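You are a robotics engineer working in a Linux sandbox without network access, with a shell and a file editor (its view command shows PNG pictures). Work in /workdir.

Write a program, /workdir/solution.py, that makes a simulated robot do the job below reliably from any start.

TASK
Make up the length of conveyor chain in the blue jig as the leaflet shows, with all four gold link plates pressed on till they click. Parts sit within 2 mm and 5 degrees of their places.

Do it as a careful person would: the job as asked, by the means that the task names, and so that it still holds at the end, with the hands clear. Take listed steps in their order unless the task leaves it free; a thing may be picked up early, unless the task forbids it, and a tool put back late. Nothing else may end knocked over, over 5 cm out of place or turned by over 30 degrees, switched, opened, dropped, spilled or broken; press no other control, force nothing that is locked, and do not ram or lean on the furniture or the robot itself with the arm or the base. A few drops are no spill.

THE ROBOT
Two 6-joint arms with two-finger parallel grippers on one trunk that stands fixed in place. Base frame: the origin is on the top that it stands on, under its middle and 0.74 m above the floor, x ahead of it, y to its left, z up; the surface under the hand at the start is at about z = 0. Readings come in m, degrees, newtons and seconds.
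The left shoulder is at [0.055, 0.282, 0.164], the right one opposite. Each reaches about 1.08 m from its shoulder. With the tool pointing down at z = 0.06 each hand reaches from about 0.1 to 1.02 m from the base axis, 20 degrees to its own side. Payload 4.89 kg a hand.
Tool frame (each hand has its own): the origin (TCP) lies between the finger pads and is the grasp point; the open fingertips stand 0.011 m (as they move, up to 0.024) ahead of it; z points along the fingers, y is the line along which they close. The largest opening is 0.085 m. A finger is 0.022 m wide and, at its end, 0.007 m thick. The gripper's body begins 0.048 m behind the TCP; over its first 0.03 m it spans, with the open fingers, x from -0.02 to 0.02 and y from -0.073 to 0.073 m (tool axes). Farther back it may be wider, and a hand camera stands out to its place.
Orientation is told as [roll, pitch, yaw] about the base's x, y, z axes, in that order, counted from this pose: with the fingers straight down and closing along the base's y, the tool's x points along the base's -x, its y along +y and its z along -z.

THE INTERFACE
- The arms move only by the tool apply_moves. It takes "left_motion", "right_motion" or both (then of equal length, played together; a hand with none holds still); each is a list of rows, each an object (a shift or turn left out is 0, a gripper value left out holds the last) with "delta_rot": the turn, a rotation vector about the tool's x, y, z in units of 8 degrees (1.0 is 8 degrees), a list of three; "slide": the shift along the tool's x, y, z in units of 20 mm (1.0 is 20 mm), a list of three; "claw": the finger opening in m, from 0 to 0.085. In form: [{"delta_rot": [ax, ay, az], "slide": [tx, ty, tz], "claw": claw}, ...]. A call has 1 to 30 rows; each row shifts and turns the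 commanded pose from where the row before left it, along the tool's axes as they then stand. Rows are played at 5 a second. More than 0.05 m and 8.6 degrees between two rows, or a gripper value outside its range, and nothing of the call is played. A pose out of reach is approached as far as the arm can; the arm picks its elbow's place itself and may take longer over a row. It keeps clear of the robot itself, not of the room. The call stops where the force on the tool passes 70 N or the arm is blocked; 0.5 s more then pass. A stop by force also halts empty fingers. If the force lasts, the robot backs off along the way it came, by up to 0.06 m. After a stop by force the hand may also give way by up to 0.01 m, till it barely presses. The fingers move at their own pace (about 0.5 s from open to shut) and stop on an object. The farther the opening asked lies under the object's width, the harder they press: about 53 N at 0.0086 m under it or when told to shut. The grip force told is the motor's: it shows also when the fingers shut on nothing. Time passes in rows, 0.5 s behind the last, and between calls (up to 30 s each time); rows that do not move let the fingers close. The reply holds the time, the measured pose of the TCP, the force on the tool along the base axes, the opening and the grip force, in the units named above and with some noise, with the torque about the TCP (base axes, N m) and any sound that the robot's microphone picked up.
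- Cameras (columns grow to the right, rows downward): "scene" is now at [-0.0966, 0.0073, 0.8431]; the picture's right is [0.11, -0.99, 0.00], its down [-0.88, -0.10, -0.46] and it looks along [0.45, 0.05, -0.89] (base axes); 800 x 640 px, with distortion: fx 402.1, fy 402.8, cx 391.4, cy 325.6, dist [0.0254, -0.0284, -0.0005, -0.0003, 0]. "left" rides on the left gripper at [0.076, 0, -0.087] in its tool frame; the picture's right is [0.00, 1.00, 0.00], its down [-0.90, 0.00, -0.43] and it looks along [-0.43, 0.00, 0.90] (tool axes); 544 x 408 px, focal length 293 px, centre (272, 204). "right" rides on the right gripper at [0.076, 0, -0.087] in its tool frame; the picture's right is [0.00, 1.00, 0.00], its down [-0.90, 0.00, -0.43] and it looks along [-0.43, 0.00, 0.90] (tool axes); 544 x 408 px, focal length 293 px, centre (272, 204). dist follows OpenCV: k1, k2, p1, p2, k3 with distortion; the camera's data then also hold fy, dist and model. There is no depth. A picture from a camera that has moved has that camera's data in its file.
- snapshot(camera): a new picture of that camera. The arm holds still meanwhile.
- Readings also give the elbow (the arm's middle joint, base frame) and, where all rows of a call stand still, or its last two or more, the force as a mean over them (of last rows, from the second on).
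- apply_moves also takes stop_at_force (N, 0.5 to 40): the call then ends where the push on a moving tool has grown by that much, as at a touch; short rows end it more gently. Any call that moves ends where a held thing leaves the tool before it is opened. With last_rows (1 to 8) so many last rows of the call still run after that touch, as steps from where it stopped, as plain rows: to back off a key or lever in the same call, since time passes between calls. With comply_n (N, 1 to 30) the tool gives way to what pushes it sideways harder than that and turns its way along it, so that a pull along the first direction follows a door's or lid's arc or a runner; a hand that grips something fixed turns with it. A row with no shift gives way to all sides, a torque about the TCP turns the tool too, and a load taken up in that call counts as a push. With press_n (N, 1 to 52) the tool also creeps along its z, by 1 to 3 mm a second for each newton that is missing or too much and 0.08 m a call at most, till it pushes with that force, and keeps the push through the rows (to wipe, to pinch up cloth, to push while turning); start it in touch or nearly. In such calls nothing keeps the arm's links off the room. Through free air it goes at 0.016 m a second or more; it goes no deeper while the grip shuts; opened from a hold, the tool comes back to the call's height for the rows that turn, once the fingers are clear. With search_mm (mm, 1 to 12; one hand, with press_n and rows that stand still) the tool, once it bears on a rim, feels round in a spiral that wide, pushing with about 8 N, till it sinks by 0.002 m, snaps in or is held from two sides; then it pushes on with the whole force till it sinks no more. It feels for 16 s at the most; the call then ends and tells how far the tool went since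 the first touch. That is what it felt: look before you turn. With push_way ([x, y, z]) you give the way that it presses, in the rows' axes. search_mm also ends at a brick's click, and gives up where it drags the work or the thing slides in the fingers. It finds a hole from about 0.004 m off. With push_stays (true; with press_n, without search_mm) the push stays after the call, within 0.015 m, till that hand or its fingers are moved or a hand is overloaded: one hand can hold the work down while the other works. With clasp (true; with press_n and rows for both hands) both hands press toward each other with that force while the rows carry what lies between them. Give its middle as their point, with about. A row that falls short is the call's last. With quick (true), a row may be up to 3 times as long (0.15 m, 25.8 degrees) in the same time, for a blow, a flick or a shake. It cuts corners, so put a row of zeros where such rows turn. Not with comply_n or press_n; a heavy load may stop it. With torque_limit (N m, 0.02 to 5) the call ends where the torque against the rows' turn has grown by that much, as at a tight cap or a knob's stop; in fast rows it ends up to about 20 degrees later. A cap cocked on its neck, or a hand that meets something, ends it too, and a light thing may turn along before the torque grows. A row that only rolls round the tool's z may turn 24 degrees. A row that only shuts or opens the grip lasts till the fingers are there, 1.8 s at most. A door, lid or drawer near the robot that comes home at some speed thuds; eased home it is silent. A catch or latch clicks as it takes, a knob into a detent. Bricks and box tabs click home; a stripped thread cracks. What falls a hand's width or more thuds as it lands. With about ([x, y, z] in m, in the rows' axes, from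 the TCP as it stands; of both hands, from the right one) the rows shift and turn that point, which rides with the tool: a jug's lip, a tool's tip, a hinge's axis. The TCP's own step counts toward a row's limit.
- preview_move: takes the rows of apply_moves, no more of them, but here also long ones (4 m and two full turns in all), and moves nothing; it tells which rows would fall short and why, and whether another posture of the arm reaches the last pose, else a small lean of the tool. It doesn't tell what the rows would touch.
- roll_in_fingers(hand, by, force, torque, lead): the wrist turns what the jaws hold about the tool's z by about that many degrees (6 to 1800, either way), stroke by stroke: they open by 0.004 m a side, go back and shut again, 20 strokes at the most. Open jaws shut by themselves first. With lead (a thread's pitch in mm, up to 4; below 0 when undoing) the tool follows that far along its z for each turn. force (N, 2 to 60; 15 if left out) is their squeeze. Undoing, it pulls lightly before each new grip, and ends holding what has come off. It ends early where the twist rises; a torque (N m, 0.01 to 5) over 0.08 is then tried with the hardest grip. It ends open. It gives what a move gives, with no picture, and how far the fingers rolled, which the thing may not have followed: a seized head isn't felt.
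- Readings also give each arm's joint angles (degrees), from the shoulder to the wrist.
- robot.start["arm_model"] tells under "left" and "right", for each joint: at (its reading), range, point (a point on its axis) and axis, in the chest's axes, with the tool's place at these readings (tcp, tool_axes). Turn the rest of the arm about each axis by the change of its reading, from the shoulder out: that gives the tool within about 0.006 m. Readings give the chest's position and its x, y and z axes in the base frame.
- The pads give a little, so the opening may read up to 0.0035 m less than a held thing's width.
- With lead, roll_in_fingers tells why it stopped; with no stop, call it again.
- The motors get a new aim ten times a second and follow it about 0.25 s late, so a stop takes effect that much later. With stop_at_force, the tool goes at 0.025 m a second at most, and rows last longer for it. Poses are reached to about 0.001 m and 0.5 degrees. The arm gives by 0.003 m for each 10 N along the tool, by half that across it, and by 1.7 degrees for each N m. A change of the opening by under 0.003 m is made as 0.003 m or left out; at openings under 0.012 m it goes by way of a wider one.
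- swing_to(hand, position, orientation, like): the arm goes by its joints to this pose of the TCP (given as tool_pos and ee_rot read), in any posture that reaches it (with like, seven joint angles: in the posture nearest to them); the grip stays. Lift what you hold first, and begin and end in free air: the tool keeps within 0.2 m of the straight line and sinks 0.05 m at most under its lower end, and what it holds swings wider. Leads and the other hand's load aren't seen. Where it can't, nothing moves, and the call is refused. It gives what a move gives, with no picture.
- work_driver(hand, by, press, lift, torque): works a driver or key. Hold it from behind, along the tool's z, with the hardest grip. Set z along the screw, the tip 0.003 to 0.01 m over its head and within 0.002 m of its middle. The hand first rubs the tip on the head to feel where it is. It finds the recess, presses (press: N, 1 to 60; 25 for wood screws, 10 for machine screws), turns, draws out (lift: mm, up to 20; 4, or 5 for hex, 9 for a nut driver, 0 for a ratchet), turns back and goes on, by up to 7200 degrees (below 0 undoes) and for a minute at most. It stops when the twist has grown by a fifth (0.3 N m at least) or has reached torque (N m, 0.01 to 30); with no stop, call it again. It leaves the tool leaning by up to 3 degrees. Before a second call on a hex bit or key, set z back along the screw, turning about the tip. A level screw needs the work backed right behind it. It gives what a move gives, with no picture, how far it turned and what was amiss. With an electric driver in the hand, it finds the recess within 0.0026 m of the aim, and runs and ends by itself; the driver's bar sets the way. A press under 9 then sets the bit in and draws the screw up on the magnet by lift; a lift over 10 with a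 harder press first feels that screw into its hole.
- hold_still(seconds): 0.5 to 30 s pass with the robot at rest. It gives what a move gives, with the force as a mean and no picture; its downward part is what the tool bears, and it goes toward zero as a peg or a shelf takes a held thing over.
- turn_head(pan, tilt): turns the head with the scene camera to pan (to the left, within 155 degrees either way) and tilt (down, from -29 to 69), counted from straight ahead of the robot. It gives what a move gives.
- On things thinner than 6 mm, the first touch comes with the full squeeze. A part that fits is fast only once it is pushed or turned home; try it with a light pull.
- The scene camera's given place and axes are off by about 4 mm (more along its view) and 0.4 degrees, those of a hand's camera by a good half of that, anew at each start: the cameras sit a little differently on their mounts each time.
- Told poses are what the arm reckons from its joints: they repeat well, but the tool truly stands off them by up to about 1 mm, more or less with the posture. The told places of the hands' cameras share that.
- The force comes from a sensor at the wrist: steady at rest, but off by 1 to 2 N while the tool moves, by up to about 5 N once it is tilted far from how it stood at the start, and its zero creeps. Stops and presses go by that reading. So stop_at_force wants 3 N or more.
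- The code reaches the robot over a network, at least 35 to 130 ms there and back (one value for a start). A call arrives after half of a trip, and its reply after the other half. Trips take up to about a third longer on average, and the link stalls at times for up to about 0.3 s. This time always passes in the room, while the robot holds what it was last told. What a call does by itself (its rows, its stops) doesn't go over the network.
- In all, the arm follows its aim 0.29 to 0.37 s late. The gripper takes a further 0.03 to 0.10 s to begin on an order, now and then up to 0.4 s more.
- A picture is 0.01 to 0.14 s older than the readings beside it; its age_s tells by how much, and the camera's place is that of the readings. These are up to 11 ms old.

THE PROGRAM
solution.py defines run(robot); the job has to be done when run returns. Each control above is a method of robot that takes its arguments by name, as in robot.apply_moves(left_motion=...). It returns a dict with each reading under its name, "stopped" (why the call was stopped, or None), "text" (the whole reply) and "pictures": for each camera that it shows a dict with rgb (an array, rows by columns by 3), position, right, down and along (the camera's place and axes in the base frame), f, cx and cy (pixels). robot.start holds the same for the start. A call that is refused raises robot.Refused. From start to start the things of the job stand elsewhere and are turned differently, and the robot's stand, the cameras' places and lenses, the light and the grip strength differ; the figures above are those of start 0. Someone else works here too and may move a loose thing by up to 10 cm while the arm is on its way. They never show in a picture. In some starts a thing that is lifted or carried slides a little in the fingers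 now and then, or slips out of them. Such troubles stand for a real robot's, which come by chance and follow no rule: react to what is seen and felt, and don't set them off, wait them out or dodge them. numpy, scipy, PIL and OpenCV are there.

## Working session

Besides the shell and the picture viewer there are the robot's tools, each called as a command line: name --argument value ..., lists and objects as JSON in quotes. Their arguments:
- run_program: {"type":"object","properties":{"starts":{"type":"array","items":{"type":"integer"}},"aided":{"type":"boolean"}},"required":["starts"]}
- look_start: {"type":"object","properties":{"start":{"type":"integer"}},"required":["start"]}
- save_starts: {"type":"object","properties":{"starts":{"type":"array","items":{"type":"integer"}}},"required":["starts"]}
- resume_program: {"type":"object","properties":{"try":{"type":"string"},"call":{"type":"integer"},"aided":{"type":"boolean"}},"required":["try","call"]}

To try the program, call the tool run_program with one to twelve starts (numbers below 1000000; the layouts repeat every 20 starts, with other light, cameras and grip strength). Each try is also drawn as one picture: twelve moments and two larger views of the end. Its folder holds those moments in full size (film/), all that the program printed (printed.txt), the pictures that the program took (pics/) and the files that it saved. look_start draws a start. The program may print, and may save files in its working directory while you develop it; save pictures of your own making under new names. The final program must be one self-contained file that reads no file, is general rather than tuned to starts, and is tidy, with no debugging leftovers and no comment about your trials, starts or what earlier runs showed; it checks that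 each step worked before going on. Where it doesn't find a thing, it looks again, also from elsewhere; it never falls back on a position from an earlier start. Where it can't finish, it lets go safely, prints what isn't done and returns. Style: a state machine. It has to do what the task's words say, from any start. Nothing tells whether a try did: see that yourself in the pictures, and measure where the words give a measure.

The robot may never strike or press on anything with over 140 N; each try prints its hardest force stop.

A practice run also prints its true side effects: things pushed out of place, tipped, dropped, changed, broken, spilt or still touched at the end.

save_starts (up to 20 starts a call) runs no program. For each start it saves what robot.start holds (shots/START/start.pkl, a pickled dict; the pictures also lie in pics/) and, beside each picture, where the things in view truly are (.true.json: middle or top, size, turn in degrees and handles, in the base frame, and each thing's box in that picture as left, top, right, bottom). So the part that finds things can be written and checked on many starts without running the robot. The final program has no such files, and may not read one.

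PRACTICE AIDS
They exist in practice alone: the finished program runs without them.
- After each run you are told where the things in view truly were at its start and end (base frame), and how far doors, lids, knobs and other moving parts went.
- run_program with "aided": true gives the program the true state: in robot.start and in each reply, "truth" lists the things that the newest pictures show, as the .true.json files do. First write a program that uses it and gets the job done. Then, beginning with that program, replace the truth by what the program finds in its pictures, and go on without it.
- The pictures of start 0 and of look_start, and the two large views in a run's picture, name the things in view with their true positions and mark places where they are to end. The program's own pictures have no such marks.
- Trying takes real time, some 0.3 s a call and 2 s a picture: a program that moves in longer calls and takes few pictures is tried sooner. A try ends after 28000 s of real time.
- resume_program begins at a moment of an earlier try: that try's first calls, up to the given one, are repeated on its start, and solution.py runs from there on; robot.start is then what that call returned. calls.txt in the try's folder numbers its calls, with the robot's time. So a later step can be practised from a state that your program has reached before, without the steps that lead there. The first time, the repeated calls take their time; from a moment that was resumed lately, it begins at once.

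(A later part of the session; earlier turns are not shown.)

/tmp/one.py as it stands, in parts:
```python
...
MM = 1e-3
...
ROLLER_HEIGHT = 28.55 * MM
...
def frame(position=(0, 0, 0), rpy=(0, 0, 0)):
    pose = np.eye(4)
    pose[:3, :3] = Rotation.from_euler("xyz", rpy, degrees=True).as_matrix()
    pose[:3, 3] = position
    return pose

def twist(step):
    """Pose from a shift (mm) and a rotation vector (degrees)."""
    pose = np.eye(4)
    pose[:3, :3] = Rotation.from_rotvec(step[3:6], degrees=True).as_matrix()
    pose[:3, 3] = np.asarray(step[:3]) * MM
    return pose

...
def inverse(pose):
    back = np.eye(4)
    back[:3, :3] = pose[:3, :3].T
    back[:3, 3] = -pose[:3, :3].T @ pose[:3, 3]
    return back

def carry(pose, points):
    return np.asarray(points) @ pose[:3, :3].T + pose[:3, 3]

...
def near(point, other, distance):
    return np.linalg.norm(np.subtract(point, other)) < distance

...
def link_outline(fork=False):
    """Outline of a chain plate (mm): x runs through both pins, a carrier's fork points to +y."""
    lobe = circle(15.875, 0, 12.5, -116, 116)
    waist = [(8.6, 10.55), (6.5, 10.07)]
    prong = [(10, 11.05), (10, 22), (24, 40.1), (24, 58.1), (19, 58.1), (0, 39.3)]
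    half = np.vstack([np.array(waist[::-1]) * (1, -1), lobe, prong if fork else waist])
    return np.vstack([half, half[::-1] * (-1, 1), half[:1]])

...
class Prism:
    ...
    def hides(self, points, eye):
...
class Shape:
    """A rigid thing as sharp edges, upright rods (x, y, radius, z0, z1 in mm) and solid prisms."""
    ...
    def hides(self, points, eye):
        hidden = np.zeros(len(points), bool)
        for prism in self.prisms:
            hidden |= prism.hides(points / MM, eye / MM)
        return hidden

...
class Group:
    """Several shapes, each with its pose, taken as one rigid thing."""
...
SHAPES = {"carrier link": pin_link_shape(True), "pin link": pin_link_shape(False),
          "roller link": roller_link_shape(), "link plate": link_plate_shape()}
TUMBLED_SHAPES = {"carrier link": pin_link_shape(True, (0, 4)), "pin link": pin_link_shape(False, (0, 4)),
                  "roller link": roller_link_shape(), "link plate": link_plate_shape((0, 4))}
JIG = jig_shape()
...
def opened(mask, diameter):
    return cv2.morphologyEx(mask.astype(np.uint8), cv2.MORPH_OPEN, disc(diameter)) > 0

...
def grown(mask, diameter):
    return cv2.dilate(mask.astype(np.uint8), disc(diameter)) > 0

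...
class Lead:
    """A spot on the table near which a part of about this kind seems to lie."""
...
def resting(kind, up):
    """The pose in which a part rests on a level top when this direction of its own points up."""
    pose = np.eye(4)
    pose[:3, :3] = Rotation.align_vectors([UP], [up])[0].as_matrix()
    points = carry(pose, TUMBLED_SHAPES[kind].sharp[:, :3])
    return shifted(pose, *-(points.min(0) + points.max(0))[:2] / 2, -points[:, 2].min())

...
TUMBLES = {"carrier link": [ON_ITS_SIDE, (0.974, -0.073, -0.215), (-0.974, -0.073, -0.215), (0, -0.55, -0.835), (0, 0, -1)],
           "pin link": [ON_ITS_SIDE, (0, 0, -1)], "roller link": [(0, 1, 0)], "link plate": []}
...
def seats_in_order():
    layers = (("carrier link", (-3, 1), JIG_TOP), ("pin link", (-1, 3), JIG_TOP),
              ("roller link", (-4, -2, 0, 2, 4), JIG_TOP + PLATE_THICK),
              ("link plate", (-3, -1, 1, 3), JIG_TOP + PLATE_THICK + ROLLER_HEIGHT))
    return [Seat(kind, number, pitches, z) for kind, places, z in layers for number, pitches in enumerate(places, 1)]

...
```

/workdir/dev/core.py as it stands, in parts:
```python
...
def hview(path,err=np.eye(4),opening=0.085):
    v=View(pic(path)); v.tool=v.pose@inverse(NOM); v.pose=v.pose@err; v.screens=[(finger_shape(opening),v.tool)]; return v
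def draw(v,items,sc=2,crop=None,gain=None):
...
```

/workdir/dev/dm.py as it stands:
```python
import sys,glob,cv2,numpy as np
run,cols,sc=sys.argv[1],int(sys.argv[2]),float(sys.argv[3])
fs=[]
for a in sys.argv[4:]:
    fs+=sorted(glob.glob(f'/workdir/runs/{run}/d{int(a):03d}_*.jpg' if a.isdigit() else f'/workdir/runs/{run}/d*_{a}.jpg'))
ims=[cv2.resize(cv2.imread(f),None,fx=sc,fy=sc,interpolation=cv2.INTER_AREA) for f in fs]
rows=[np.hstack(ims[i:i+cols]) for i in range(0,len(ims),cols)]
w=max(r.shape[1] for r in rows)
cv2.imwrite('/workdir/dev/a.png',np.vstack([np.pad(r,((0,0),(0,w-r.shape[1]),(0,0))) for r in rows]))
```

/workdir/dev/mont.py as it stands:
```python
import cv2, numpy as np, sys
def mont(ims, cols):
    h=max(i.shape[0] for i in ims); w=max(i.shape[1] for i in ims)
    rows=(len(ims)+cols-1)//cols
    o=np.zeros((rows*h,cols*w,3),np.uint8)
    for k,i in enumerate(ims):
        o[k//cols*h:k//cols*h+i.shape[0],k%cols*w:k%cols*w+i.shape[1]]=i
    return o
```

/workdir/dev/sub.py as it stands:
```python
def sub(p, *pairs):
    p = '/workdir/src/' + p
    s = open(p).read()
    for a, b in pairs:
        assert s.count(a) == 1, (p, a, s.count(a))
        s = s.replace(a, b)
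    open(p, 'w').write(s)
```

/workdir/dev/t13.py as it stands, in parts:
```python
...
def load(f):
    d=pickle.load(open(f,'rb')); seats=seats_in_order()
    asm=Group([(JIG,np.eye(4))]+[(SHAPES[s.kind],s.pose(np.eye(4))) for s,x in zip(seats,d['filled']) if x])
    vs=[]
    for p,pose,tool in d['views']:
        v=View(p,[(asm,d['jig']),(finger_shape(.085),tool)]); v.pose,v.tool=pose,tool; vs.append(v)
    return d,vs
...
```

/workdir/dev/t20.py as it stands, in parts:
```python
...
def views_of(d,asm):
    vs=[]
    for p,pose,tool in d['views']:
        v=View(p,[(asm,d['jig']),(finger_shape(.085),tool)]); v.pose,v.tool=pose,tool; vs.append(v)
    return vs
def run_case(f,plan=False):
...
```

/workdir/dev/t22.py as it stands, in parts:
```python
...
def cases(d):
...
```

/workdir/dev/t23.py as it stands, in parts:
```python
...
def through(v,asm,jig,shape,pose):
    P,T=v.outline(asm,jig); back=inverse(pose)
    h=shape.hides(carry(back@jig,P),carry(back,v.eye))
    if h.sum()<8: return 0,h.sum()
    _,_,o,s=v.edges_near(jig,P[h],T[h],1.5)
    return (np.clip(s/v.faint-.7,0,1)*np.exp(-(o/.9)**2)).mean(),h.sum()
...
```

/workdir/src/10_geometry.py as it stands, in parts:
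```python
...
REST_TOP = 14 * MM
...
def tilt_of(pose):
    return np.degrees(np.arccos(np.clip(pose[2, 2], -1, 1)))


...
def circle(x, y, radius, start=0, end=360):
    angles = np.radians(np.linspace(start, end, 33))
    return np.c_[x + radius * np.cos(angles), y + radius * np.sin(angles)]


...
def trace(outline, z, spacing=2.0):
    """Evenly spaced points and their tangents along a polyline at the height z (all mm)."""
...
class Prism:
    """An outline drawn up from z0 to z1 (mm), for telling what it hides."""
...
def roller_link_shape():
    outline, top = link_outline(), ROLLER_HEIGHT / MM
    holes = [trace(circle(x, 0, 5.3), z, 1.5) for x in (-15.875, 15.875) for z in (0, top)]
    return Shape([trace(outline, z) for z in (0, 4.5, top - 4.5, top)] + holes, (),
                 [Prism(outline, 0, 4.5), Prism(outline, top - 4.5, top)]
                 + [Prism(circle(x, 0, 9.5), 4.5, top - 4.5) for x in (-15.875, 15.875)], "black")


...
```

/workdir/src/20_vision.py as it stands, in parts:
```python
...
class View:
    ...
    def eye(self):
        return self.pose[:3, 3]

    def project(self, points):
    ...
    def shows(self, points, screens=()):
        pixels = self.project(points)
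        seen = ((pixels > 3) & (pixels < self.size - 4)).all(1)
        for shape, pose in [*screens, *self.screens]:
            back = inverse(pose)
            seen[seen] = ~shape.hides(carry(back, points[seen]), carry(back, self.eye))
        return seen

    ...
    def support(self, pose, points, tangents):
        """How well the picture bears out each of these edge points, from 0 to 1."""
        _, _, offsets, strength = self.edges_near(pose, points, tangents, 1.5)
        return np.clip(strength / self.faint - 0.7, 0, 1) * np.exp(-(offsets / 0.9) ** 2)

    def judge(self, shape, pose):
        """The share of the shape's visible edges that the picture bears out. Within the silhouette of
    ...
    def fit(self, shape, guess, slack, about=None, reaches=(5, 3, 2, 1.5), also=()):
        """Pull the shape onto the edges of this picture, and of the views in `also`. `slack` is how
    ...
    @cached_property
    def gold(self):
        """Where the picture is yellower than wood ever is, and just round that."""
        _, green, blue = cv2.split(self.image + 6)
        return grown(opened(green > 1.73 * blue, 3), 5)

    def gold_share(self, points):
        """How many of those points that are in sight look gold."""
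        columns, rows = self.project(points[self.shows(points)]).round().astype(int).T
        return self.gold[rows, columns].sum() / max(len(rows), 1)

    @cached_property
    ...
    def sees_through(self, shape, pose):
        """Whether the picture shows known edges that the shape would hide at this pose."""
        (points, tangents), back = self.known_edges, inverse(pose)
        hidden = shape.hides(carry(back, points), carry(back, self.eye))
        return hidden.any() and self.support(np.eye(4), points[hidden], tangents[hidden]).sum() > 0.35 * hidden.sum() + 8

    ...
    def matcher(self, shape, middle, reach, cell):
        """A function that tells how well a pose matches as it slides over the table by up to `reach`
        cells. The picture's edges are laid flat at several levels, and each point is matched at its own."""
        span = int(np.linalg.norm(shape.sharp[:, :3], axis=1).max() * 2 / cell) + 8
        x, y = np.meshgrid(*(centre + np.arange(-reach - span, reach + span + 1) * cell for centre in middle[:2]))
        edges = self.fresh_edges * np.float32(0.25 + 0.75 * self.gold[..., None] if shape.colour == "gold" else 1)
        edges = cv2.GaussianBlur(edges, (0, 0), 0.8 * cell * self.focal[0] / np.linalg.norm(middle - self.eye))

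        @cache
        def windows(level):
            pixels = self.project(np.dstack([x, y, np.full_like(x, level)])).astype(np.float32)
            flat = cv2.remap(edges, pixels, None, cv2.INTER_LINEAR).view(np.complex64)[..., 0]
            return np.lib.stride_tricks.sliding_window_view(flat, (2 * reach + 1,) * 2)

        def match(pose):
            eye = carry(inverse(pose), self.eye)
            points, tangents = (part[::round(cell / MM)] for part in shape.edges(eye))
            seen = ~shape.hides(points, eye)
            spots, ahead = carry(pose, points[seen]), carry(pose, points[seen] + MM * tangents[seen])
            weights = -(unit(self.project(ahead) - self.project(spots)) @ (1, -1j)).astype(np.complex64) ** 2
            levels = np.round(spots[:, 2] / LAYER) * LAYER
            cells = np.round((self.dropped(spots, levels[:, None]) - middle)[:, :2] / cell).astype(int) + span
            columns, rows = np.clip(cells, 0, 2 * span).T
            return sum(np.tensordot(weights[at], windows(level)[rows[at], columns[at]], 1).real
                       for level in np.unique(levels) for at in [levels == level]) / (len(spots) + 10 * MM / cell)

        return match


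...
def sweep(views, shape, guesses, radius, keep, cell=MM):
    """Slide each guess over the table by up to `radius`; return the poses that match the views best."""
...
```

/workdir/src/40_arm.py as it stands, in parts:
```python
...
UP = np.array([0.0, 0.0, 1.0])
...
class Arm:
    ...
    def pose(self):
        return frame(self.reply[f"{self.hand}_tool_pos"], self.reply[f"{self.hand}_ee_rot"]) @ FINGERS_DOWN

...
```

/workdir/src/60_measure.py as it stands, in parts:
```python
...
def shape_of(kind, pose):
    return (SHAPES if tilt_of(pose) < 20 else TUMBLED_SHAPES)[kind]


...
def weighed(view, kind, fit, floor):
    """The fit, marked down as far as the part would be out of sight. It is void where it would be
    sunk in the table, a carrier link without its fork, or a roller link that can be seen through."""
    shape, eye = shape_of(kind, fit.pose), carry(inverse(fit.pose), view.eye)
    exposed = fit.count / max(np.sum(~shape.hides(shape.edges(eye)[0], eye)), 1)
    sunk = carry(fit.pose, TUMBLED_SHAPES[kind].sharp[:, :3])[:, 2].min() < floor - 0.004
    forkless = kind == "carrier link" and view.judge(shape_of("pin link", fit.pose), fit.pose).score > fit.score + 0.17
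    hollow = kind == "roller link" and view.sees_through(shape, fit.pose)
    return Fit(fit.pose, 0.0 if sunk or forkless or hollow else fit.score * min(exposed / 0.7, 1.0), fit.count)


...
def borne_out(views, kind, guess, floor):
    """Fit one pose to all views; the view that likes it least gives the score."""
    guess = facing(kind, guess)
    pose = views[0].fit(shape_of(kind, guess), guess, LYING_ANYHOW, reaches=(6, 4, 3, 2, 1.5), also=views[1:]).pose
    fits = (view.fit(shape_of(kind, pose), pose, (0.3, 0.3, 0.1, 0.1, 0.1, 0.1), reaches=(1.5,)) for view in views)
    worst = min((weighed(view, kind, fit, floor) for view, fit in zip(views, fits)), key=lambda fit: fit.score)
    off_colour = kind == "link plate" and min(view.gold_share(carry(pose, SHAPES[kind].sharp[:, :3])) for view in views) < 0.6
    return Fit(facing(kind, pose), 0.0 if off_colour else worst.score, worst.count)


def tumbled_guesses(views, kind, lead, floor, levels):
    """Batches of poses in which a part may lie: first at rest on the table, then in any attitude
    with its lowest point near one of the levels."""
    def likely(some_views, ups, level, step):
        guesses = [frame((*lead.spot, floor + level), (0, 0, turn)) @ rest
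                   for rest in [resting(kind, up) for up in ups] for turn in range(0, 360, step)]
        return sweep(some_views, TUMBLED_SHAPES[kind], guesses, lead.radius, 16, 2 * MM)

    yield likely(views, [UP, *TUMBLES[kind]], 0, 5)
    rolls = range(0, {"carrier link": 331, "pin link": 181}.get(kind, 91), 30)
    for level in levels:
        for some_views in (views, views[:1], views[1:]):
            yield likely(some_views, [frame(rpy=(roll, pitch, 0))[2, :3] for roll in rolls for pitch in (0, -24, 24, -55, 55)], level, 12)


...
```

```bash
cd /workdir; awk '/DROP roller link 4/,/set down/' runs/042_start14/log.txt | grep -v "^\[(" | cut -c1-150 | grep -v "^\["; awk '/DROP roller link 3/,/did not get/' runs/042_start5/log.txt | grep -v "^\[(" | cut -c1-150 | grep -v "^\["; python dev/dm.py 042_start14 4 0.8 87 88 90 91 92 94 95 97 98 100 106 107
```

```text
  DROP roller link 4 [-9.99 -8.71 48.42] 5
roller link 4: test drop
LOST at [ 318.7 -133.2   91.3] 1058.3
  #86 locate score 0.42 n 146 at [ 348.63 -205.02    0.35] yaw 92.3 tilt 0.0 
  truth [([0.347, -0.202, 0.024], 85.0, 90)] fit mid [ 349.53 -205.96   14.48]
  #87 search score 0.40 n 148 at [ 350.23 -207.38    0.29] yaw 92.1 tilt 6.4 
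  #88 search score 0.40 n 148 at [ 350.23 -207.38    0.29] yaw 92.1 tilt 6.4 
roller link 4: it does not lie where it seemed to
  #89 locate score 0.45 n 151 at [ 350.22 -203.51    0.41] yaw 82.5 tilt 0.0 
  truth [([0.31, -0.06, 0.03], -90.0, 180), ([0.347, -0.202, 0.024], 85.0, 90)] fit mid [361.93 -94.15  65.81]
  #90 search score 0.54 n 143 at [350.54 -92.02  57.48] yaw 82.5 tilt 54.3 
  #91 search score 0.54 n 143 at [350.54 -92.02  57.48] yaw 82.5 tilt 54.3 
  grip 1.9 right 0.0568 27 (array([ 0.5 , -0.36,  0.  ]), 0, 28)
  #92 approach score 0.50 n 198 at [351.53 -91.07  57.39] yaw 81.5 tilt 54.1 [ 1.06 -0.64  0.61 -0.3  -0.81 -0.54]
roller link 4: it is no longer where it was
  #93 locate score 0.45 n 151 at [ 351.09 -203.23    0.4 ] yaw 71.5 tilt 0.0 
  truth [([0.31, -0.06, 0.03], -90.0, 180), ([0.347, -0.202, 0.024], 85.0, 90)] fit mid [ 358.78 -202.4    16.66]
  #94 search score 0.50 n 153 at [ 364.53 -202.76    3.6 ] yaw -94.0 tilt 23.8 
  #95 search score 0.50 n 153 at [ 364.53 -202.76    3.6 ] yaw -94.0 tilt 23.8 
roller link 4: it does not lie where it seemed to
  #96 locate score 0.45 n 191 at [ 372.88 -216.57    0.4 ] yaw 90.9 tilt 0.0 
  truth [([0.347, -0.202, 0.024], 85.0, 90)] fit mid [ 344.57 -201.28   14.92]
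  #97 search score 0.38 n 150 at [ 343.82 -200.56    0.68] yaw 70.7 tilt 4.2 
  #98 search score 0.38 n 150 at [ 343.82 -200.56    0.68] yaw 70.7 tilt 4.2 
roller link 4: it does not lie where it seemed to
  #99 locate score 0.29 n 117 at [ 370.62 -150.5     0.42] yaw 95.5 tilt 0.0 
  truth [([0.31, -0.06, 0.03], -90.0, 180), ([0.347, -0.202, 0.024], 85.0, 90)] fit mid [ 366.91 -150.8    30.59]
  #100 search score 0.23 n 168 at [ 352.66 -151.67   30.32] yaw 93.9 tilt 88.9 
  #101 search score 0.23 n 168 at [ 352.66 -151.67   30.32] yaw 93.9 tilt 88.9 
roller link 4: it does not lie where it seemed to
  #102 locate score 0.41 n 152 at [ 344.48 -206.08    0.39] yaw 86.0 tilt 0.0 
  truth [([0.347, -0.202, 0.024], 85.0, 90)] fit mid [ 345.23 -207.7    15.33]
  #103 search score 0.44 n 138 at [ 346.97 -207.86    1.17] yaw -95.3 tilt 7.1 
  #104 search score 0.44 n 138 at [ 346.97 -207.86    1.17] yaw -95.3 tilt 7.1 
roller link 4: it does not lie where it seemed to
  #105 locate score 0.49 n 152 at [ 354.64 -199.99    0.47] yaw 88.3 tilt 0.0 
  truth [([0.31, -0.06, 0.03], -90.0, 180), ([0.347, -0.202, 0.024], 85.0, 90)] fit mid [ 347.52 -201.77   23.98]
  #106 search score 0.88 n 157 at [ 333.3  -200.57   23.97] yaw 85.2 tilt 90.0 
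  #107 search score 0.88 n 157 at [ 333.3  -200.57   23.97] yaw 85.2 tilt 90.0 
  grip 2.8 left 0.0568 46 (array([ 0.5 , -0.36,  0.  ]), 0, 44)
  #108 approach score 0.81 n 220 at [ 333.4  -200.42   24.02] yaw 85.1 tilt 90.0 [ 0.16  0.05  0.09  0.02 -0.08 -0.06]
  gripped 0.0569 45.8 [-0.28  0.1   0.17 -0.    0.28 -0.09]
  landed [-0.35  0.4  -0.09 -0.2   0.3   0.  ] [ 0.7  1.5 -0.5]
roller link 4: set down, to be taken anew
  DROP roller link 3 [-3.4  27.02 48.15] 8
roller link 3: test drop
LOST at [283.1  36.8  90.2] 833.9
  #76 locate score 0.35 n 201 at [279.08  35.71  -0.34] yaw 81.6 tilt 0.0 
  truth [([0.195, 0.024, 0.012], 95.0, 90)] fit mid [281.25  35.46  11.98]
  #77 search score 0.38 n 159 at [283.14  35.1   -2.16] yaw -96.8 tilt 7.7 
  #78 search score 0.38 n 159 at [283.14  35.1   -2.16] yaw -96.8 tilt 7.7 
roller link 3: it does not lie where it seemed to
  #79 locate score 0.31 n 225 at [196.4   18.8   -0.29] yaw 93.9 tilt 0.0 
  truth [([0.195, 0.024, 0.012], 95.0, 90)] fit mid [195.2   24.29  11.38]
  #80 search score 0.90 n 236 at [180.97  23.18  11.34] yaw 94.5 tilt 89.8 
  #81 search score 0.90 n 236 at [180.97  23.18  11.34] yaw 94.5 tilt 89.8 
  grip 3.9 right 0.0568 22 (array([ 0.15, -0.19, -0.  ]), 0, 68)
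  #82 approach score 0.88 n 235 at [180.74  23.03  11.23] yaw 94.5 tilt 89.8 [-0.13 -0.11 -0.24 -0.02  0.02  0.  ]
  gripped 0.0568 37.1 [ 0.34 -0.42  0.09 -0.15 -0.11 -0.  ]
roller link 3: there is no room to set it down
  landed [ 0.7   0.2  -0.    0.19  0.1  -0.04] [ 1.9 -0.7 -1.1]
roller link 3: set down, to be taken anew
  #83 locate score 0.85 n 211 at [ 473.93 -272.53   -0.36] yaw -179.9 tilt 0.0 
  grip 0.1 right 0.023 0 None
  #84 approach score 0.86 n 193 at [ 473.9  -272.56   -0.5 ] yaw -179.7 tilt 0.0 [ 0.03  0.03 -0.15 -0.   -0.02  0.17]
  gripped 0.0219 37.0 [-0.19  0.06  0.27  0.1   0.18  0.07]
  #85 held score 0.73 n 156 at [309.6   40.48  63.45] yaw -89.9 tilt 0.2 [-0.12 -0.05  0.32 -0.02  0.12 -0.04]
  #86 seat score 0.71 n 532 at [310.01  39.84  -0.37] yaw -90.0 tilt 0.1 
  seat off [ 0.31 -0.02 -0.05 -0.01  0.09  0.1 ]
  mouth [-0.71  0.03 -0.02 -0.24 -0.08] down [-0.26  0.23  1.32] [-2.7 -4.9 15.1]
  #87 seat score 0.74 n 889 at [309.99  39.87  -0.12] yaw -90.0 tilt 0.1 
  seat off [ 0.28 -0.07  0.19  0.09  0.11  0.04]
  #88 placed score 0.63 n 177 at [309.84  39.59  15.72] yaw -90.3 tilt 0.2 [ 0.26 -0.13 -0.16  0.1  -0.03 -0.28]
  #89 locate score 0.80 n 211 at [473.13 254.52  -0.34] yaw 31.9 tilt 0.0 
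  grip 0.1 right 0.023 0 None
  #90 approach score 0.81 n 193 at [473.31 254.62  -0.4 ] yaw 31.8 tilt 0.0 [ 0.21 -0.01 -0.05  0.01  0.   -0.08]
  gripped 0.0024 0.1 [ 0.18  0.68  0.08 -0.1  -0.1  -0.06]
roller link 4: the fingers did not get hold of it
```

View /workdir/dev/a.png

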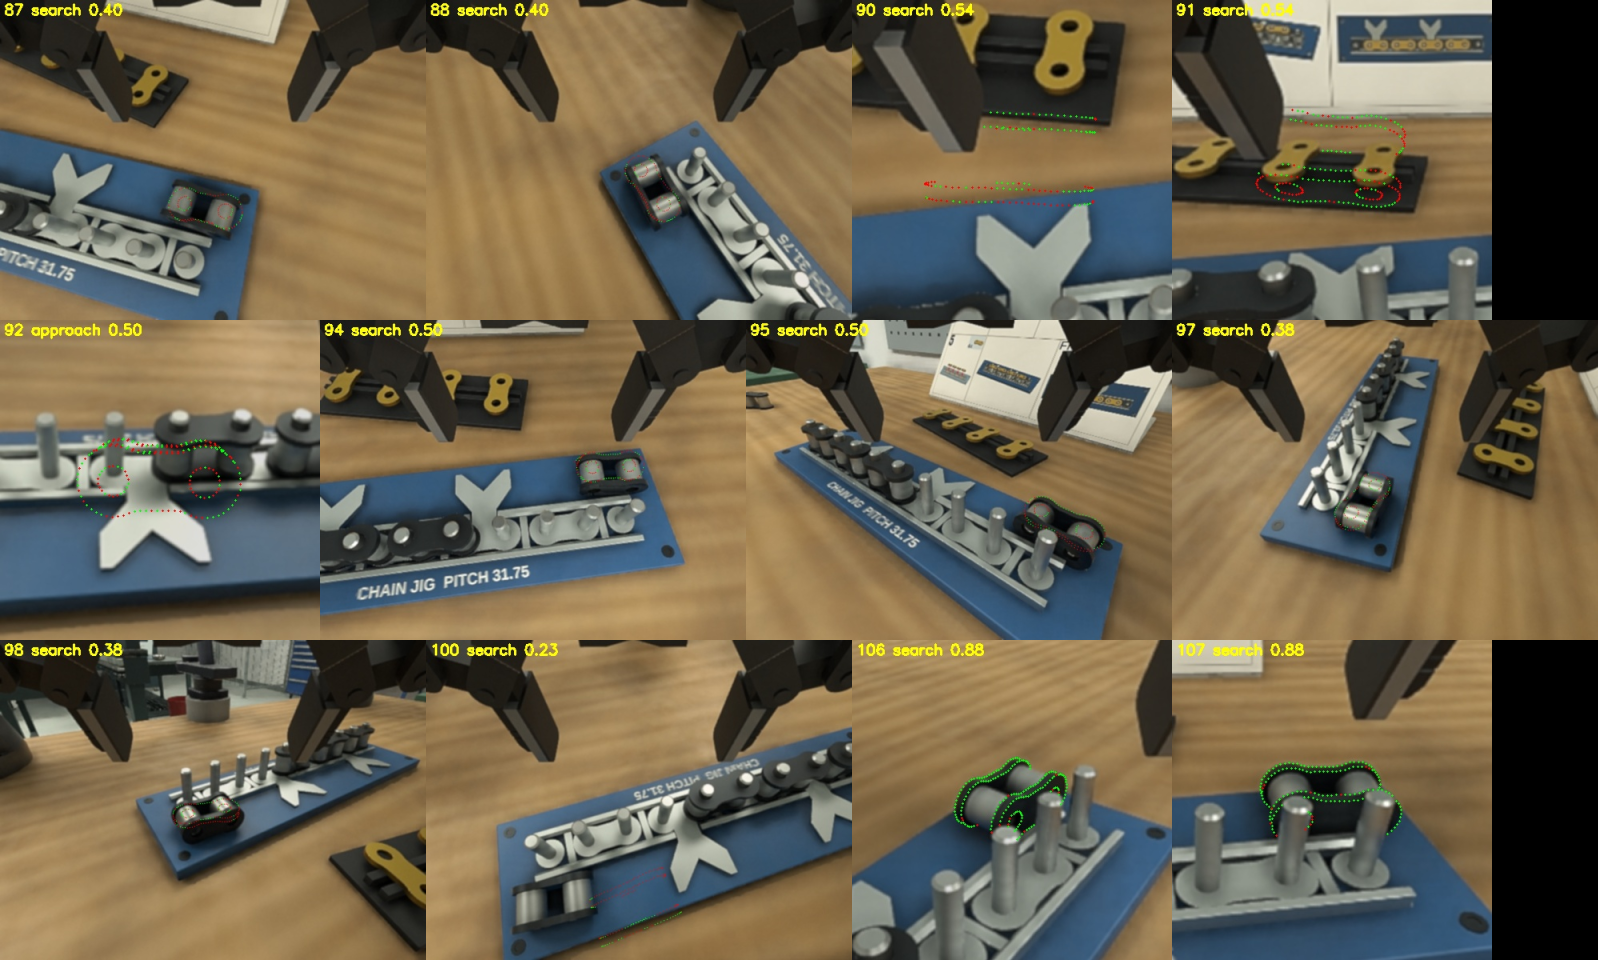

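```bash
cd /workdir; cat > dev/t24.py <<'E'
exec(open('/workdir/dev/t20.py').read().split("if __name__=='__main__':\n  for f in")[0])
true=pickle.load(open('runs/042_start14/s106.pkl','rb'))['fit'][0]
for n in ('087','094','097','103','106'):
    d=pickle.load(open(f'runs/042_start14/s{n}.pkl','rb')); seats=seats_in_order()
    asm=Group([(JIG,np.eye(4))]+[(SHAPES[s.kind],s.pose(np.eye(4))) for s,x in zip(seats,d['filled']) if x])
    vs=views_of(d,asm); kind=d['kind']; lead=Lead(d['lead'][0],kind,0,d['lead'][1]); floor=d['jig'][2,3]
    print(n,'lead',lead.spot/MM,lead.radius,'true',round(borne_out(vs,kind,true,floor).score,2),[round(v.judge(TUMBLED_SHAPES[kind],true).score,2) for v in vs])
    mid=carry(true,(0,0,.0143))
    for i,g in enumerate(tumbled_guesses(vs,kind,lead,floor,(0.012,0.016))):
        print('   ',i,[(j,int(np.linalg.norm(carry(p,(0,0,.0143))-mid)/MM),int(np.degrees(np.arccos(abs(p[:3,2]@true[:3,2]))))) for j,p in enumerate(g) if near(carry(p,(0,0,.0143)),mid,.01)][:5])
E
python dev/t24.py
```

```text
087 lead [ 360.98 -207.05] 0.045 true 0.8 [0.84, 0.78]
    0 [(6, 9, 89), (7, 9, 89)]
    1 []
    2 [(9, 6, 89), (10, 6, 89)]
    3 []
    4 []
    5 [(11, 8, 89), (12, 8, 89)]
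    6 []
094 lead [ 318.7 -133.2] 0.08 true 0.85 [0.81, 0.81]
    0 []
    1 [(5, 1, 1), (6, 1, 1)]
    2 [(12, 8, 60)]
    3 []
    4 [(13, 6, 10), (14, 6, 1)]
    5 []
    6 []
097 lead [ 361.03 -207.38] 0.045 true 0.0 [0.78, 0.78]
    0 [(8, 9, 89), (9, 9, 89)]
    1 []
    2 []
    3 []
    4 []
    5 []
    6 []
103 lead [ 360.9 -207.2] 0.045 true 0.78 [0.84, 0.78]
    0 [(0, 9, 89), (1, 9, 89), (7, 9, 89)]
    1 [(8, 1, 1), (9, 1, 1)]
    2 []
    3 [(14, 5, 89), (15, 7, 1)]
    4 []
    5 []
    6 []
106 lead [ 318.7 -133.2] 0.08 true 0.86 [0.91, 0.89]
    0 []
    1 [(9, 7, 32), (12, 1, 1), (14, 1, 1)]
    2 []
    3 [(9, 7, 30)]
    4 []
    5 []
    6 []
```

```bash
cd /workdir; cat > dev/t25.py <<'E'
exec(open('/workdir/dev/t20.py').read().split("if __name__=='__main__':\n  for f in")[0])
true=pickle.load(open('runs/042_start14/s106.pkl','rb'))['fit'][0]
old=TUMBLED_SHAPES['roller link']; top=ROLLER_HEIGHT/MM
new=Shape([old.sharp],[(x,0,9.5,3.5,top-4.5) for x in (-15.875,15.875)],old.prisms[:2],'black')
for n in ('087','094','097','103','106'):
    d=pickle.load(open(f'runs/042_start14/s{n}.pkl','rb')); seats=seats_in_order()
    asm=Group([(JIG,np.eye(4))]+[(SHAPES[s.kind],s.pose(np.eye(4))) for s,x in zip(seats,d['filled']) if x])
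    vs=views_of(d,asm); kind=d['kind']; lead=Lead(d['lead'][0],kind,0,d['lead'][1]); floor=d['jig'][2,3]
    mid=carry(true,(0,0,.0143))
    for v in vs:
        P,T=v.known_edges; b=inverse(true); h=old.hides(carry(b,P),carry(b,v.eye)); print(n,h.sum(),h.any() and v.support(np.eye(4),P[h],T[h]).mean().round(2),end='; ')
    for sh in (old,new):
        print([round(v.fit(sh,true,(1,1,1,1,1,1)).score,2) for v in vs],end=' ')
        gs=[frame((*lead.spot,floor+.014),(0,0,t))@resting(kind,(0,1,0)) for t in range(0,180,5)]
        g=sweep(vs,sh,gs,lead.radius,16,2*MM)
        print([j for j,p in enumerate(g) if near(carry(p,(0,0,.0143)),mid,.005)],end=' | ')
    print()
E
python dev/t25.py
```

```text
087 2 0.21; 087 2 0.28; [0.83, 0.8] [] | [0.83, 0.81] [0] | 
094 16 0.29; 094 15 0.54; [0.85, 0.87] [0] | [0.86, 0.86] [0] | 
097 8 0.2; 097 35 0.63; [0.77, 0.84] [12] | [0.76, 0.83] [2, 12] | 
103 23 0.59; 103 0 False; [0.88, 0.77] [2] | [0.88, 0.8] [0] | 
106 31 0.52; 106 20 0.44; [0.91, 0.89] [0, 5] | [0.9, 0.89] [0, 3, 5] | 
```

```bash
cd /workdir; cat > dev/t26.py <<'E'
exec(open('/workdir/dev/t22.py').read().split("if __name__")[0])
old=SHAPES['roller link']; top=ROLLER_HEIGHT/MM
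new=Shape([old.sharp],[(x,0,9.5,3.5,top-4.5) for x in (-15.875,15.875)],old.prisms[:2],'black')
R=[]
for d in sorted(glob.glob('runs/041*'))[:6]+glob.glob('runs/038_start103'):
    for v,jig,done,seats,f in cases(d):
        if done<5: continue
        s=seats[done-1]; asm=Group([(JIG,np.eye(4))]+[(SHAPES[x.kind],x.pose(np.eye(4))) for x in seats[:done-1]])
        v.screens.append((old,s.pose(jig))); jig=v.fit(asm,jig,(1.5,1.5,.7,.3,.3,.3),frame(s.pose(jig)[:3,3]),(3,2,1.5,1.5)).pose; v.screens[-1]=(asm,jig)
        fs=[v.fit(sh,s.pose(jig),(1,1,1,1,1,2)) for sh in (old,new)]
        R.append([f.score for f in fs]+[f.count for f in fs])
print(np.percentile(R,[0,10,50,100],axis=0))
E
python dev/t26.py
```

```text
[[  0.54   0.54 161.   161.  ]
 [  0.63   0.63 169.4  169.4 ]
 [  0.7    0.7  173.   173.  ]
 [  0.77   0.77 177.   177.  ]]
```

```bash
cd /workdir/dev; python - <<'E'
from sub import sub
sub('10_geometry.py',
('''    return Shape([trace(outline, z) for z in (0, 4.5, top - 4.5, top)] + holes, (),
                 [Prism(outline, 0, 4.5), Prism(outline, top - 4.5, top)]
                 + [Prism(circle(x, 0, 9.5), 4.5, top - 4.5) for x in (-15.875, 15.875)], "black")
''','''    return Shape([trace(outline, z) for z in (0, 4.5, top - 4.5, top)] + holes,
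                 [(x, 0, 9.5, 3.5, top - 4.5) for x in (-15.875, 15.875)],
                 [Prism(outline, 0, 4.5), Prism(outline, top - 4.5, top)], "black")
'''))
sub('60_measure.py',
('''    hollow = kind == "roller link" and view.sees_through(shape, fit.pose)''','''    hollow = kind == "roller link" and tilt_of(fit.pose) < 8 and view.sees_through(shape, fit.pose)'''),
('''a carrier link without its fork, or a roller link that can be seen through."""''','''a carrier link without its fork, or an upright roller link that is seen through."""'''),
('''    """Batches of poses in which a part may lie: first at rest on the table, then in any attitude
    with its lowest point near one of the levels."""
    def likely(some_views, ups, level, step):''','''    """Batches of poses in which a part may lie: first at rest on the table, then at rest on the jig
    or the plate rest, then in any attitude with its lowest point near one of the levels."""
    def likely(some_views, ups, level, step, keep):'''),
('lead.radius, 16, 2 * MM)','lead.radius, keep, 2 * MM)'),
('''    yield likely(views, [UP, *TUMBLES[kind]], 0, 5)
''','''    for level, up in product((0, REST_TOP), [UP, *TUMBLES[kind]]):
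        yield likely(views, [up], level, 5, 8)
'''),
('''            yield likely(some_views, [frame(rpy=(roll, pitch, 0))[2, :3] for roll in rolls for pitch in (0, -24, 24, -55, 55)], level, 12)
''','''            yield likely(some_views, ups, level, 12, 16)
'''),
('''    for level in levels:
        for some_views in (views, views[:1], views[1:]):
            yield''','''    ups = [frame(rpy=(roll, pitch, 0))[2, :3] for roll in rolls for pitch in (0, -24, 24, -55, 55)]
    for level, some_views in product(levels, (views, views[:1], views[1:])):
        yield'''))
E
cd /workdir; cat > dev/t27.py <<'E'
exec(open('/workdir/dev/t20.py').read().split("if __name__=='__main__':\n  for f in")[0])
part=int(sys.argv[1]); fs=sorted(f for r in sys.argv[2:] for f in glob.glob(f'runs/{r}*/s*.pkl'))
for f in fs[part::2]:
    d=pickle.load(open(f,'rb'))
    if not d['truth']: continue
    seats=seats_in_order(); kind=d['kind']; spot,rad=d['lead']
    seated=[s.pose(d['jig'])[:2,3] for s,x in zip(seats,d['filled']) if x and s.kind==kind]
    tr=[x['centre'] for x in d['truth'] if x['name']==kind and np.abs(np.subtract(x['centre'][:2],spot)).max()<rad and not any(near(x['centre'][:2],s,.026 if kind[0]=='c' else .003) for s in seated)]
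    if not tr: continue
    m=carry(d['fit'][0],np.mean([g(TUMBLED_SHAPES[kind].sharp[:,:3],0) for g in (np.min,np.max)],0)); was=any(near(m,c,.004) for c in tr)
    d,fit,there,ok,t=run_case(f)
    print(f[5:].replace('start','').replace('.pkl',''),kind[:3],int(was),int(ok),f"{d['fit'][1]:.2f} {fit.score:.2f} {t:.0f}",flush=True)
E
export OMP_NUM_THREADS=1 OPENBLAS_NUM_THREADS=1; python dev/t27.py 0 042 039 > dev/o1.txt 2>&1 & python dev/t27.py 1 042 039 > dev/o2.txt 2>&1; wait; cat dev/o1.txt dev/o2.txt | awk '{n++; a+=$3; b+=$4; t+=$7; if(!$3||!$4||$6<0.72) print} END{print n,a,b,t/n}'
```

```text
039_13/s092 lin 0 0 0.21 0.21 22
039_2/s047 pin 1 1 0.36 0.63 19
039_7/s073 rol 0 0 0.53 0.48 39
039_7/s109 rol 1 1 0.69 0.71 18
042_14/s087 rol 0 1 0.40 0.81 9
042_14/s094 rol 0 1 0.50 0.85 25
042_14/s100 rol 0 0 0.23 0.63 96
039_13/s064 rol 1 1 0.67 0.68 33
039_13/s118 lin 0 0 0.00 0.00 22
039_13/s131 lin 0 0 0.00 0.00 22
039_13/s149 lin 0 0 0.00 0.00 23
039_2/s021 car 1 1 0.70 0.71 29
039_7/s070 rol 0 1 0.34 0.70 19
039_7/s077 rol 0 1 0.42 0.71 38
039_7/s105 rol 1 1 0.69 0.70 61
042_14/s090 rol 0 1 0.54 0.85 28
042_14/s097 rol 0 1 0.38 0.76 9
042_14/s103 rol 0 1 0.44 0.80 21
042_9/s058 rol 1 1 0.67 0.69 65
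65 52 59 12.5231
```

```bash
cd /workdir; cat > dev/t28.py <<'E'
exec(open('/workdir/dev/t20.py').read().split("if __name__=='__main__':\n  for f in")[0])
rows=[]
for f in sys.argv[1:]:
    d,fit,there,ok,t=run_case(f); seats=seats_in_order()
    asm=Group([(JIG,np.eye(4))]+[(SHAPES[s.kind],s.pose(np.eye(4))) for s,x in zip(seats,d['filled']) if x])
    print(f,round(fit.score,2),fit.pose[:3,3]/MM,round(tilt_of(fit.pose)),[(t['centre'],t['tilt']) for t in d['truth'] if t['name']==d['kind']],d['lead'])
    rows.append(np.hstack([draw(v,[(shape_of(d['kind'],fit.pose),fit.pose)],sc=1) for v in views_of(d,asm)]))
cv2.imwrite('dev/a.png',np.vstack(rows))
E
python dev/t28.py runs/039_start7/s073.pkl runs/042_start14/s100.pkl
```

```text
runs/039_start7/s073.pkl 0.48 [411.25 127.29  45.57] 55 [([0.369, 0.454, 0.014], 0), ([0.447, 0.141, 0.022], 91), ([0.31, 0.167, 0.03], 0), ([0.186, 0.245, 0.014], 0), ([0.418, 0.311, 0.014], 0)] (array([0.38, 0.14]), 0.08)
runs/042_start14/s100.pkl 0.63 [ 329.73 -145.24   24.75] 75 [([0.31, -0.06, 0.03], 180), ([0.311, 0.004, 0.03], 0), ([0.333, 0.397, 0.014], 0), ([0.347, -0.202, 0.024], 90), ([0.31, 0.067, 0.03], 0)] (array([ 0.32, -0.13]), 0.08)
```

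View /workdir/dev/a.png

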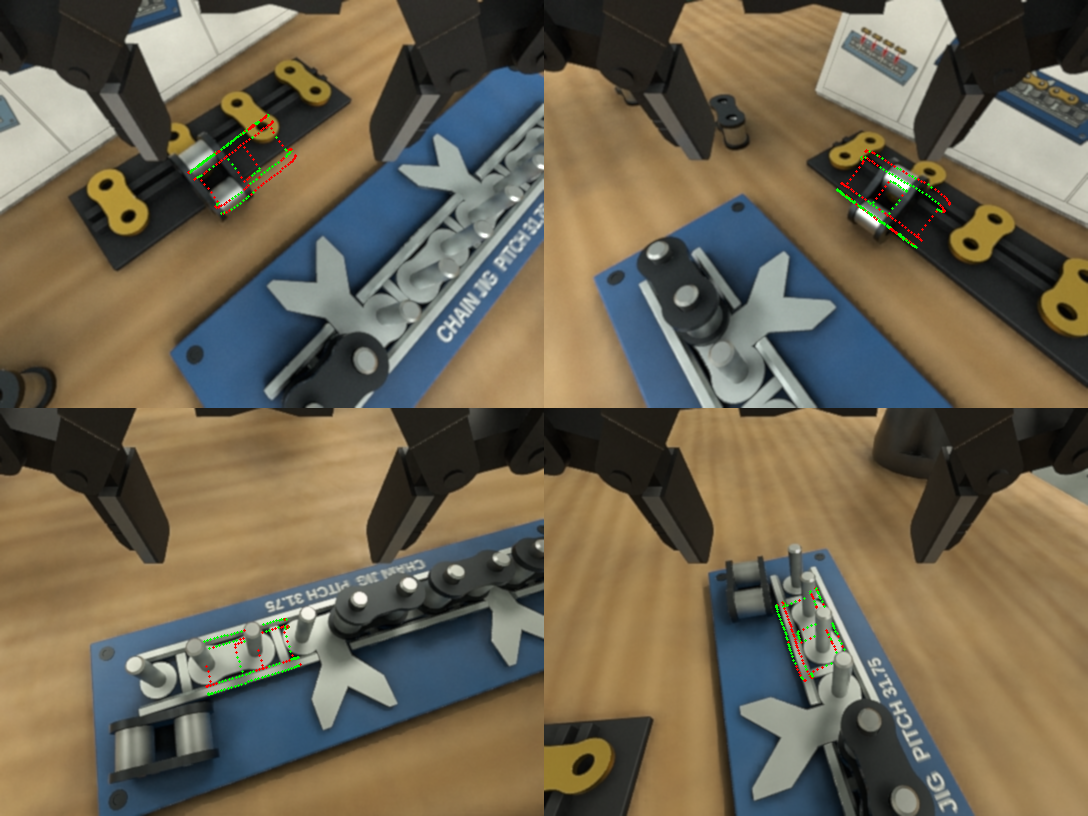

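```bash
cd /workdir; cat > dev/t29.py <<'E'
exec(open('/workdir/dev/t20.py').read().split("if __name__=='__main__':\n  for f in")[0])
sh=SHAPES['roller link']; core=np.vstack([trace(link_outline()*(.93,.84),z)[:,:3] for z in (2.25,26.3)])
R={0:[],1:[]}
def shares(v,pose):
    val=v.image.max(2); ref=np.percentile(val,70); out=[]
    for pts,g,th in ((sh.sharp[:,:3],5,.6),(sh.sharp[:,:3],3,.65),(core,1,.6),(core,1,.7)):
        P=carry(pose,pts); c,r=v.project(P[v.shows(P)]).round().astype(int).T
        out.append(grown(val<th*ref,g)[r,c].sum()/max(len(r),1))
    return out
for f in sorted(glob.glob('runs/*/s*.pkl')):
    d=pickle.load(open(f,'rb'))
    if d['kind']!='roller link' or not d['truth'] or d['fit'][1]<.4: continue
    seats=seats_in_order(); asm=Group([(JIG,np.eye(4))]+[(SHAPES[s.kind],s.pose(np.eye(4))) for s,x in zip(seats,d['filled']) if x])
    m=carry(d['fit'][0],(0,0,.0143)); good=any(near(m,t['centre'],.004) for t in d['truth'] if t['name']==d['kind'])
    R[good].append([d['fit'][1],*np.min([shares(v,d['fit'][0]) for v in views_of(d,asm)],0)])
print(len(R[1]),np.percentile(R[1],[0,5,50],axis=0)); print(np.array(R[0]).T)
# natural upright views
exec(open('/workdir/dev/t22.py').read().split("if __name__")[0]); Q=[]
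for d in sorted(glob.glob('runs/041*'))+sorted(glob.glob('runs/026*')):
    for v,jig,done,seats,f in cases(d):
        if done>4: Q.append(shares(v,seats[done-1].pose(jig)))
print(np.percentile(Q,[0,5,50],axis=0))
E
python dev/t29.py
```

```text
Traceback (most recent call last):
  File "/workdir/dev/t29.py", line 12, in <module>
    if d['kind']!='roller link' or not d['truth'] or d['fit'][1]<.4: continue
       ~^^^^^^^^
KeyError: 'kind'
```

```bash
cd /workdir; sed -i "s#runs/\*/s\*.pkl#runs/0[34]*/s[0-9]*.pkl#; s/if d\['kind'\]!=/if d.get('kind')!=/" dev/t29.py; python dev/t29.py
```

```text
45 [[0.65 0.85 0.81 0.75 0.85]
 [0.67 0.88 0.87 0.78 0.85]
 [0.73 0.93 0.9  0.85 0.88]]
[[0.44 0.46 0.59 0.5  0.64 0.44 0.47 0.75 0.5  0.49 0.69 0.53 0.42 0.43 0.41 0.54 0.5  0.44]
 [0.59 0.28 0.47 0.17 0.41 0.26 0.25 0.99 0.54 0.6  0.35 0.51 0.72 0.3  0.35 0.32 0.81 0.63]
 [0.55 0.2  0.34 0.2  0.37 0.21 0.18 0.95 0.55 0.55 0.34 0.44 0.66 0.28 0.24 0.31 0.77 0.56]
 [0.35 0.15 0.4  0.01 0.   0.03 0.13 0.18 0.34 0.4  0.   0.32 0.59 0.07 0.   0.13 0.66 0.49]
 [0.42 0.25 0.51 0.23 0.   0.1  0.21 0.6  0.66 0.54 0.   0.45 0.61 0.18 0.   0.28 0.74 0.57]]
[[0.85 0.83 0.9  0.92]
 [0.91 0.88 0.93 0.95]
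 [0.96 0.93 0.97 0.98]]
```

```bash
cd /workdir; cat > dev/t30.py <<'E'
exec(open('/workdir/dev/core.py').read())
sh=SHAPES['roller link']; num=lambda s:[float(x) for x in re.findall(r'-?\d+\.?\d*',s)]; Q=[]
for d in sorted(glob.glob('runs/041*'))+sorted(glob.glob('runs/026*'))+sorted(glob.glob('runs/025*')):
    L=open(d+'/log.txt').read(); cal={h:twist(np.array(num(r)[:6])) for h,r in re.findall(r'calib (\w+) (.*)',L)}
    poses=[frame(np.array(num(a))*MM,(0,0,float(y))) for a,y in re.findall(r'locate roller.*\n.* at (\[.*?\]) yaw (\S+)',L)]
    for f in sorted(glob.glob(d+'/pics/*.png')):
        hand=f[:-4].split('_')[-1]
        if hand not in cal: continue
        p=json.load(open(f[:-4]+'.json'))['position']
        c=[q for q in poses if near(q[:3,3],p,.26)]
        if not c: continue
        v=hview(f,cal[hand])
        for q in c:
            fit=v.fit(sh,q,(1,1,.5,.2,.2,1),reaches=(2,1.5))
            if fit.score>.7 and fit.count>150:
                val=v.image.max(2); ref=np.percentile(val,70); P=carry(fit.pose,sh.sharp[:,:3]); cc,r=v.project(P[v.shows(P)]).round().astype(int).T
                Q.append([fit.score]+[grown(val<th*ref,5)[r,cc].mean() for th in (.6,.7)])
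print(len(Q),np.percentile(Q,[0,1,5,50],axis=0))
E
python dev/t30.py
```

```text
346 [[0.71 0.63 0.73]
 [0.74 0.7  0.77]
 [0.77 0.89 0.99]
 [0.84 1.   1.  ]]
```

```bash
cd /workdir/dev; python - <<'E'
from sub import sub
sub('20_vision.py',
('''    def gold(self):
        """Where the picture is yellower than wood ever is, and just round that."""
        _, green, blue = cv2.split(self.image + 6)
        return grown(opened(green > 1.73 * blue, 3), 5)

    def gold_share(self, points):
        """How many of those points that are in sight look gold."""
        columns, rows = self.project(points[self.shows(points)]).round().astype(int).T
        return self.gold[rows, columns].sum() / max(len(rows), 1)
''','''    def colours(self):
        """For each colour of part, where the picture may show it: gold is yellower than wood ever is."""
        (_, green, blue), value = cv2.split(self.image + 6), self.image.max(2)
        return {"gold": grown(opened(green > 1.73 * blue, 3), 5),
                "black": grown(value < 0.65 * np.percentile(value, 70), 5)}

    def off_colour(self, shape, pose):
        """Whether much of the shape's outline lies where the picture has another colour."""
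        points = carry(pose, shape.sharp[:, :3])
        columns, rows = self.project(points[self.shows(points)]).round().astype(int).T
        return shape.colour in self.colours and self.colours[shape.colour][rows, columns].sum() < 0.6 * len(rows)
'''),
('''        edges = self.fresh_edges * np.float32(0.25 + 0.75 * self.gold[..., None] if shape.colour == "gold" else 1)
''','''        edges = self.fresh_edges * np.atleast_3d(np.float32(0.25 + 0.75 * self.colours.get(shape.colour, 1)))
'''))
sub('60_measure.py',
('''    off_colour = kind == "link plate" and min(view.gold_share(carry(pose, SHAPES[kind].sharp[:, :3])) for view in views) < 0.6
''','''    off_colour = any(view.off_colour(SHAPES[kind], pose) for view in views)
'''))
E
cd /workdir; export OMP_NUM_THREADS=1 OPENBLAS_NUM_THREADS=1; python dev/t27.py 0 042 039 > dev/o1.txt 2>&1 & python dev/t27.py 1 042 039 > dev/o2.txt 2>&1; wait; cat dev/o1.txt dev/o2.txt | awk '{n++; a+=$3; b+=$4; t+=$7; if(!$3||!$4||$6<0.72) print} END{print n,a,b,t/n}'
```

```text
Still running in the background as job /tmp/bash_jobs.1000/d8493bb21f66 (pid 9433).
```

```bash
cat /tmp/bash_jobs.1000/d8493bb21f66/stdout /tmp/bash_jobs.1000/d8493bb21f66/stderr
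```

```text
039_13/s092 lin 0 0 0.21 0.21 25
039_2/s047 pin 1 1 0.36 0.63 33
039_7/s073 rol 0 1 0.53 0.66 43
039_7/s109 rol 1 1 0.69 0.71 28
042_14/s087 rol 0 1 0.40 0.81 35
042_14/s094 rol 0 1 0.50 0.86 49
042_14/s100 rol 0 0 0.23 0.62 151
039_13/s064 rol 1 1 0.67 0.68 48
039_13/s118 lin 0 0 0.00 0.00 33
039_13/s131 lin 0 0 0.00 0.00 38
039_13/s149 lin 0 0 0.00 0.00 39
039_2/s021 car 1 1 0.70 0.71 61
039_7/s070 rol 0 1 0.34 0.70 47
039_7/s077 rol 0 1 0.42 0.71 81
039_7/s105 rol 1 1 0.69 0.70 39
042_14/s090 rol 0 1 0.54 0.85 17
042_14/s097 rol 0 1 0.38 0.76 6
042_14/s103 rol 0 1 0.44 0.80 6
042_9/s058 rol 1 1 0.67 0.69 30
65 52 60 16.5385
```

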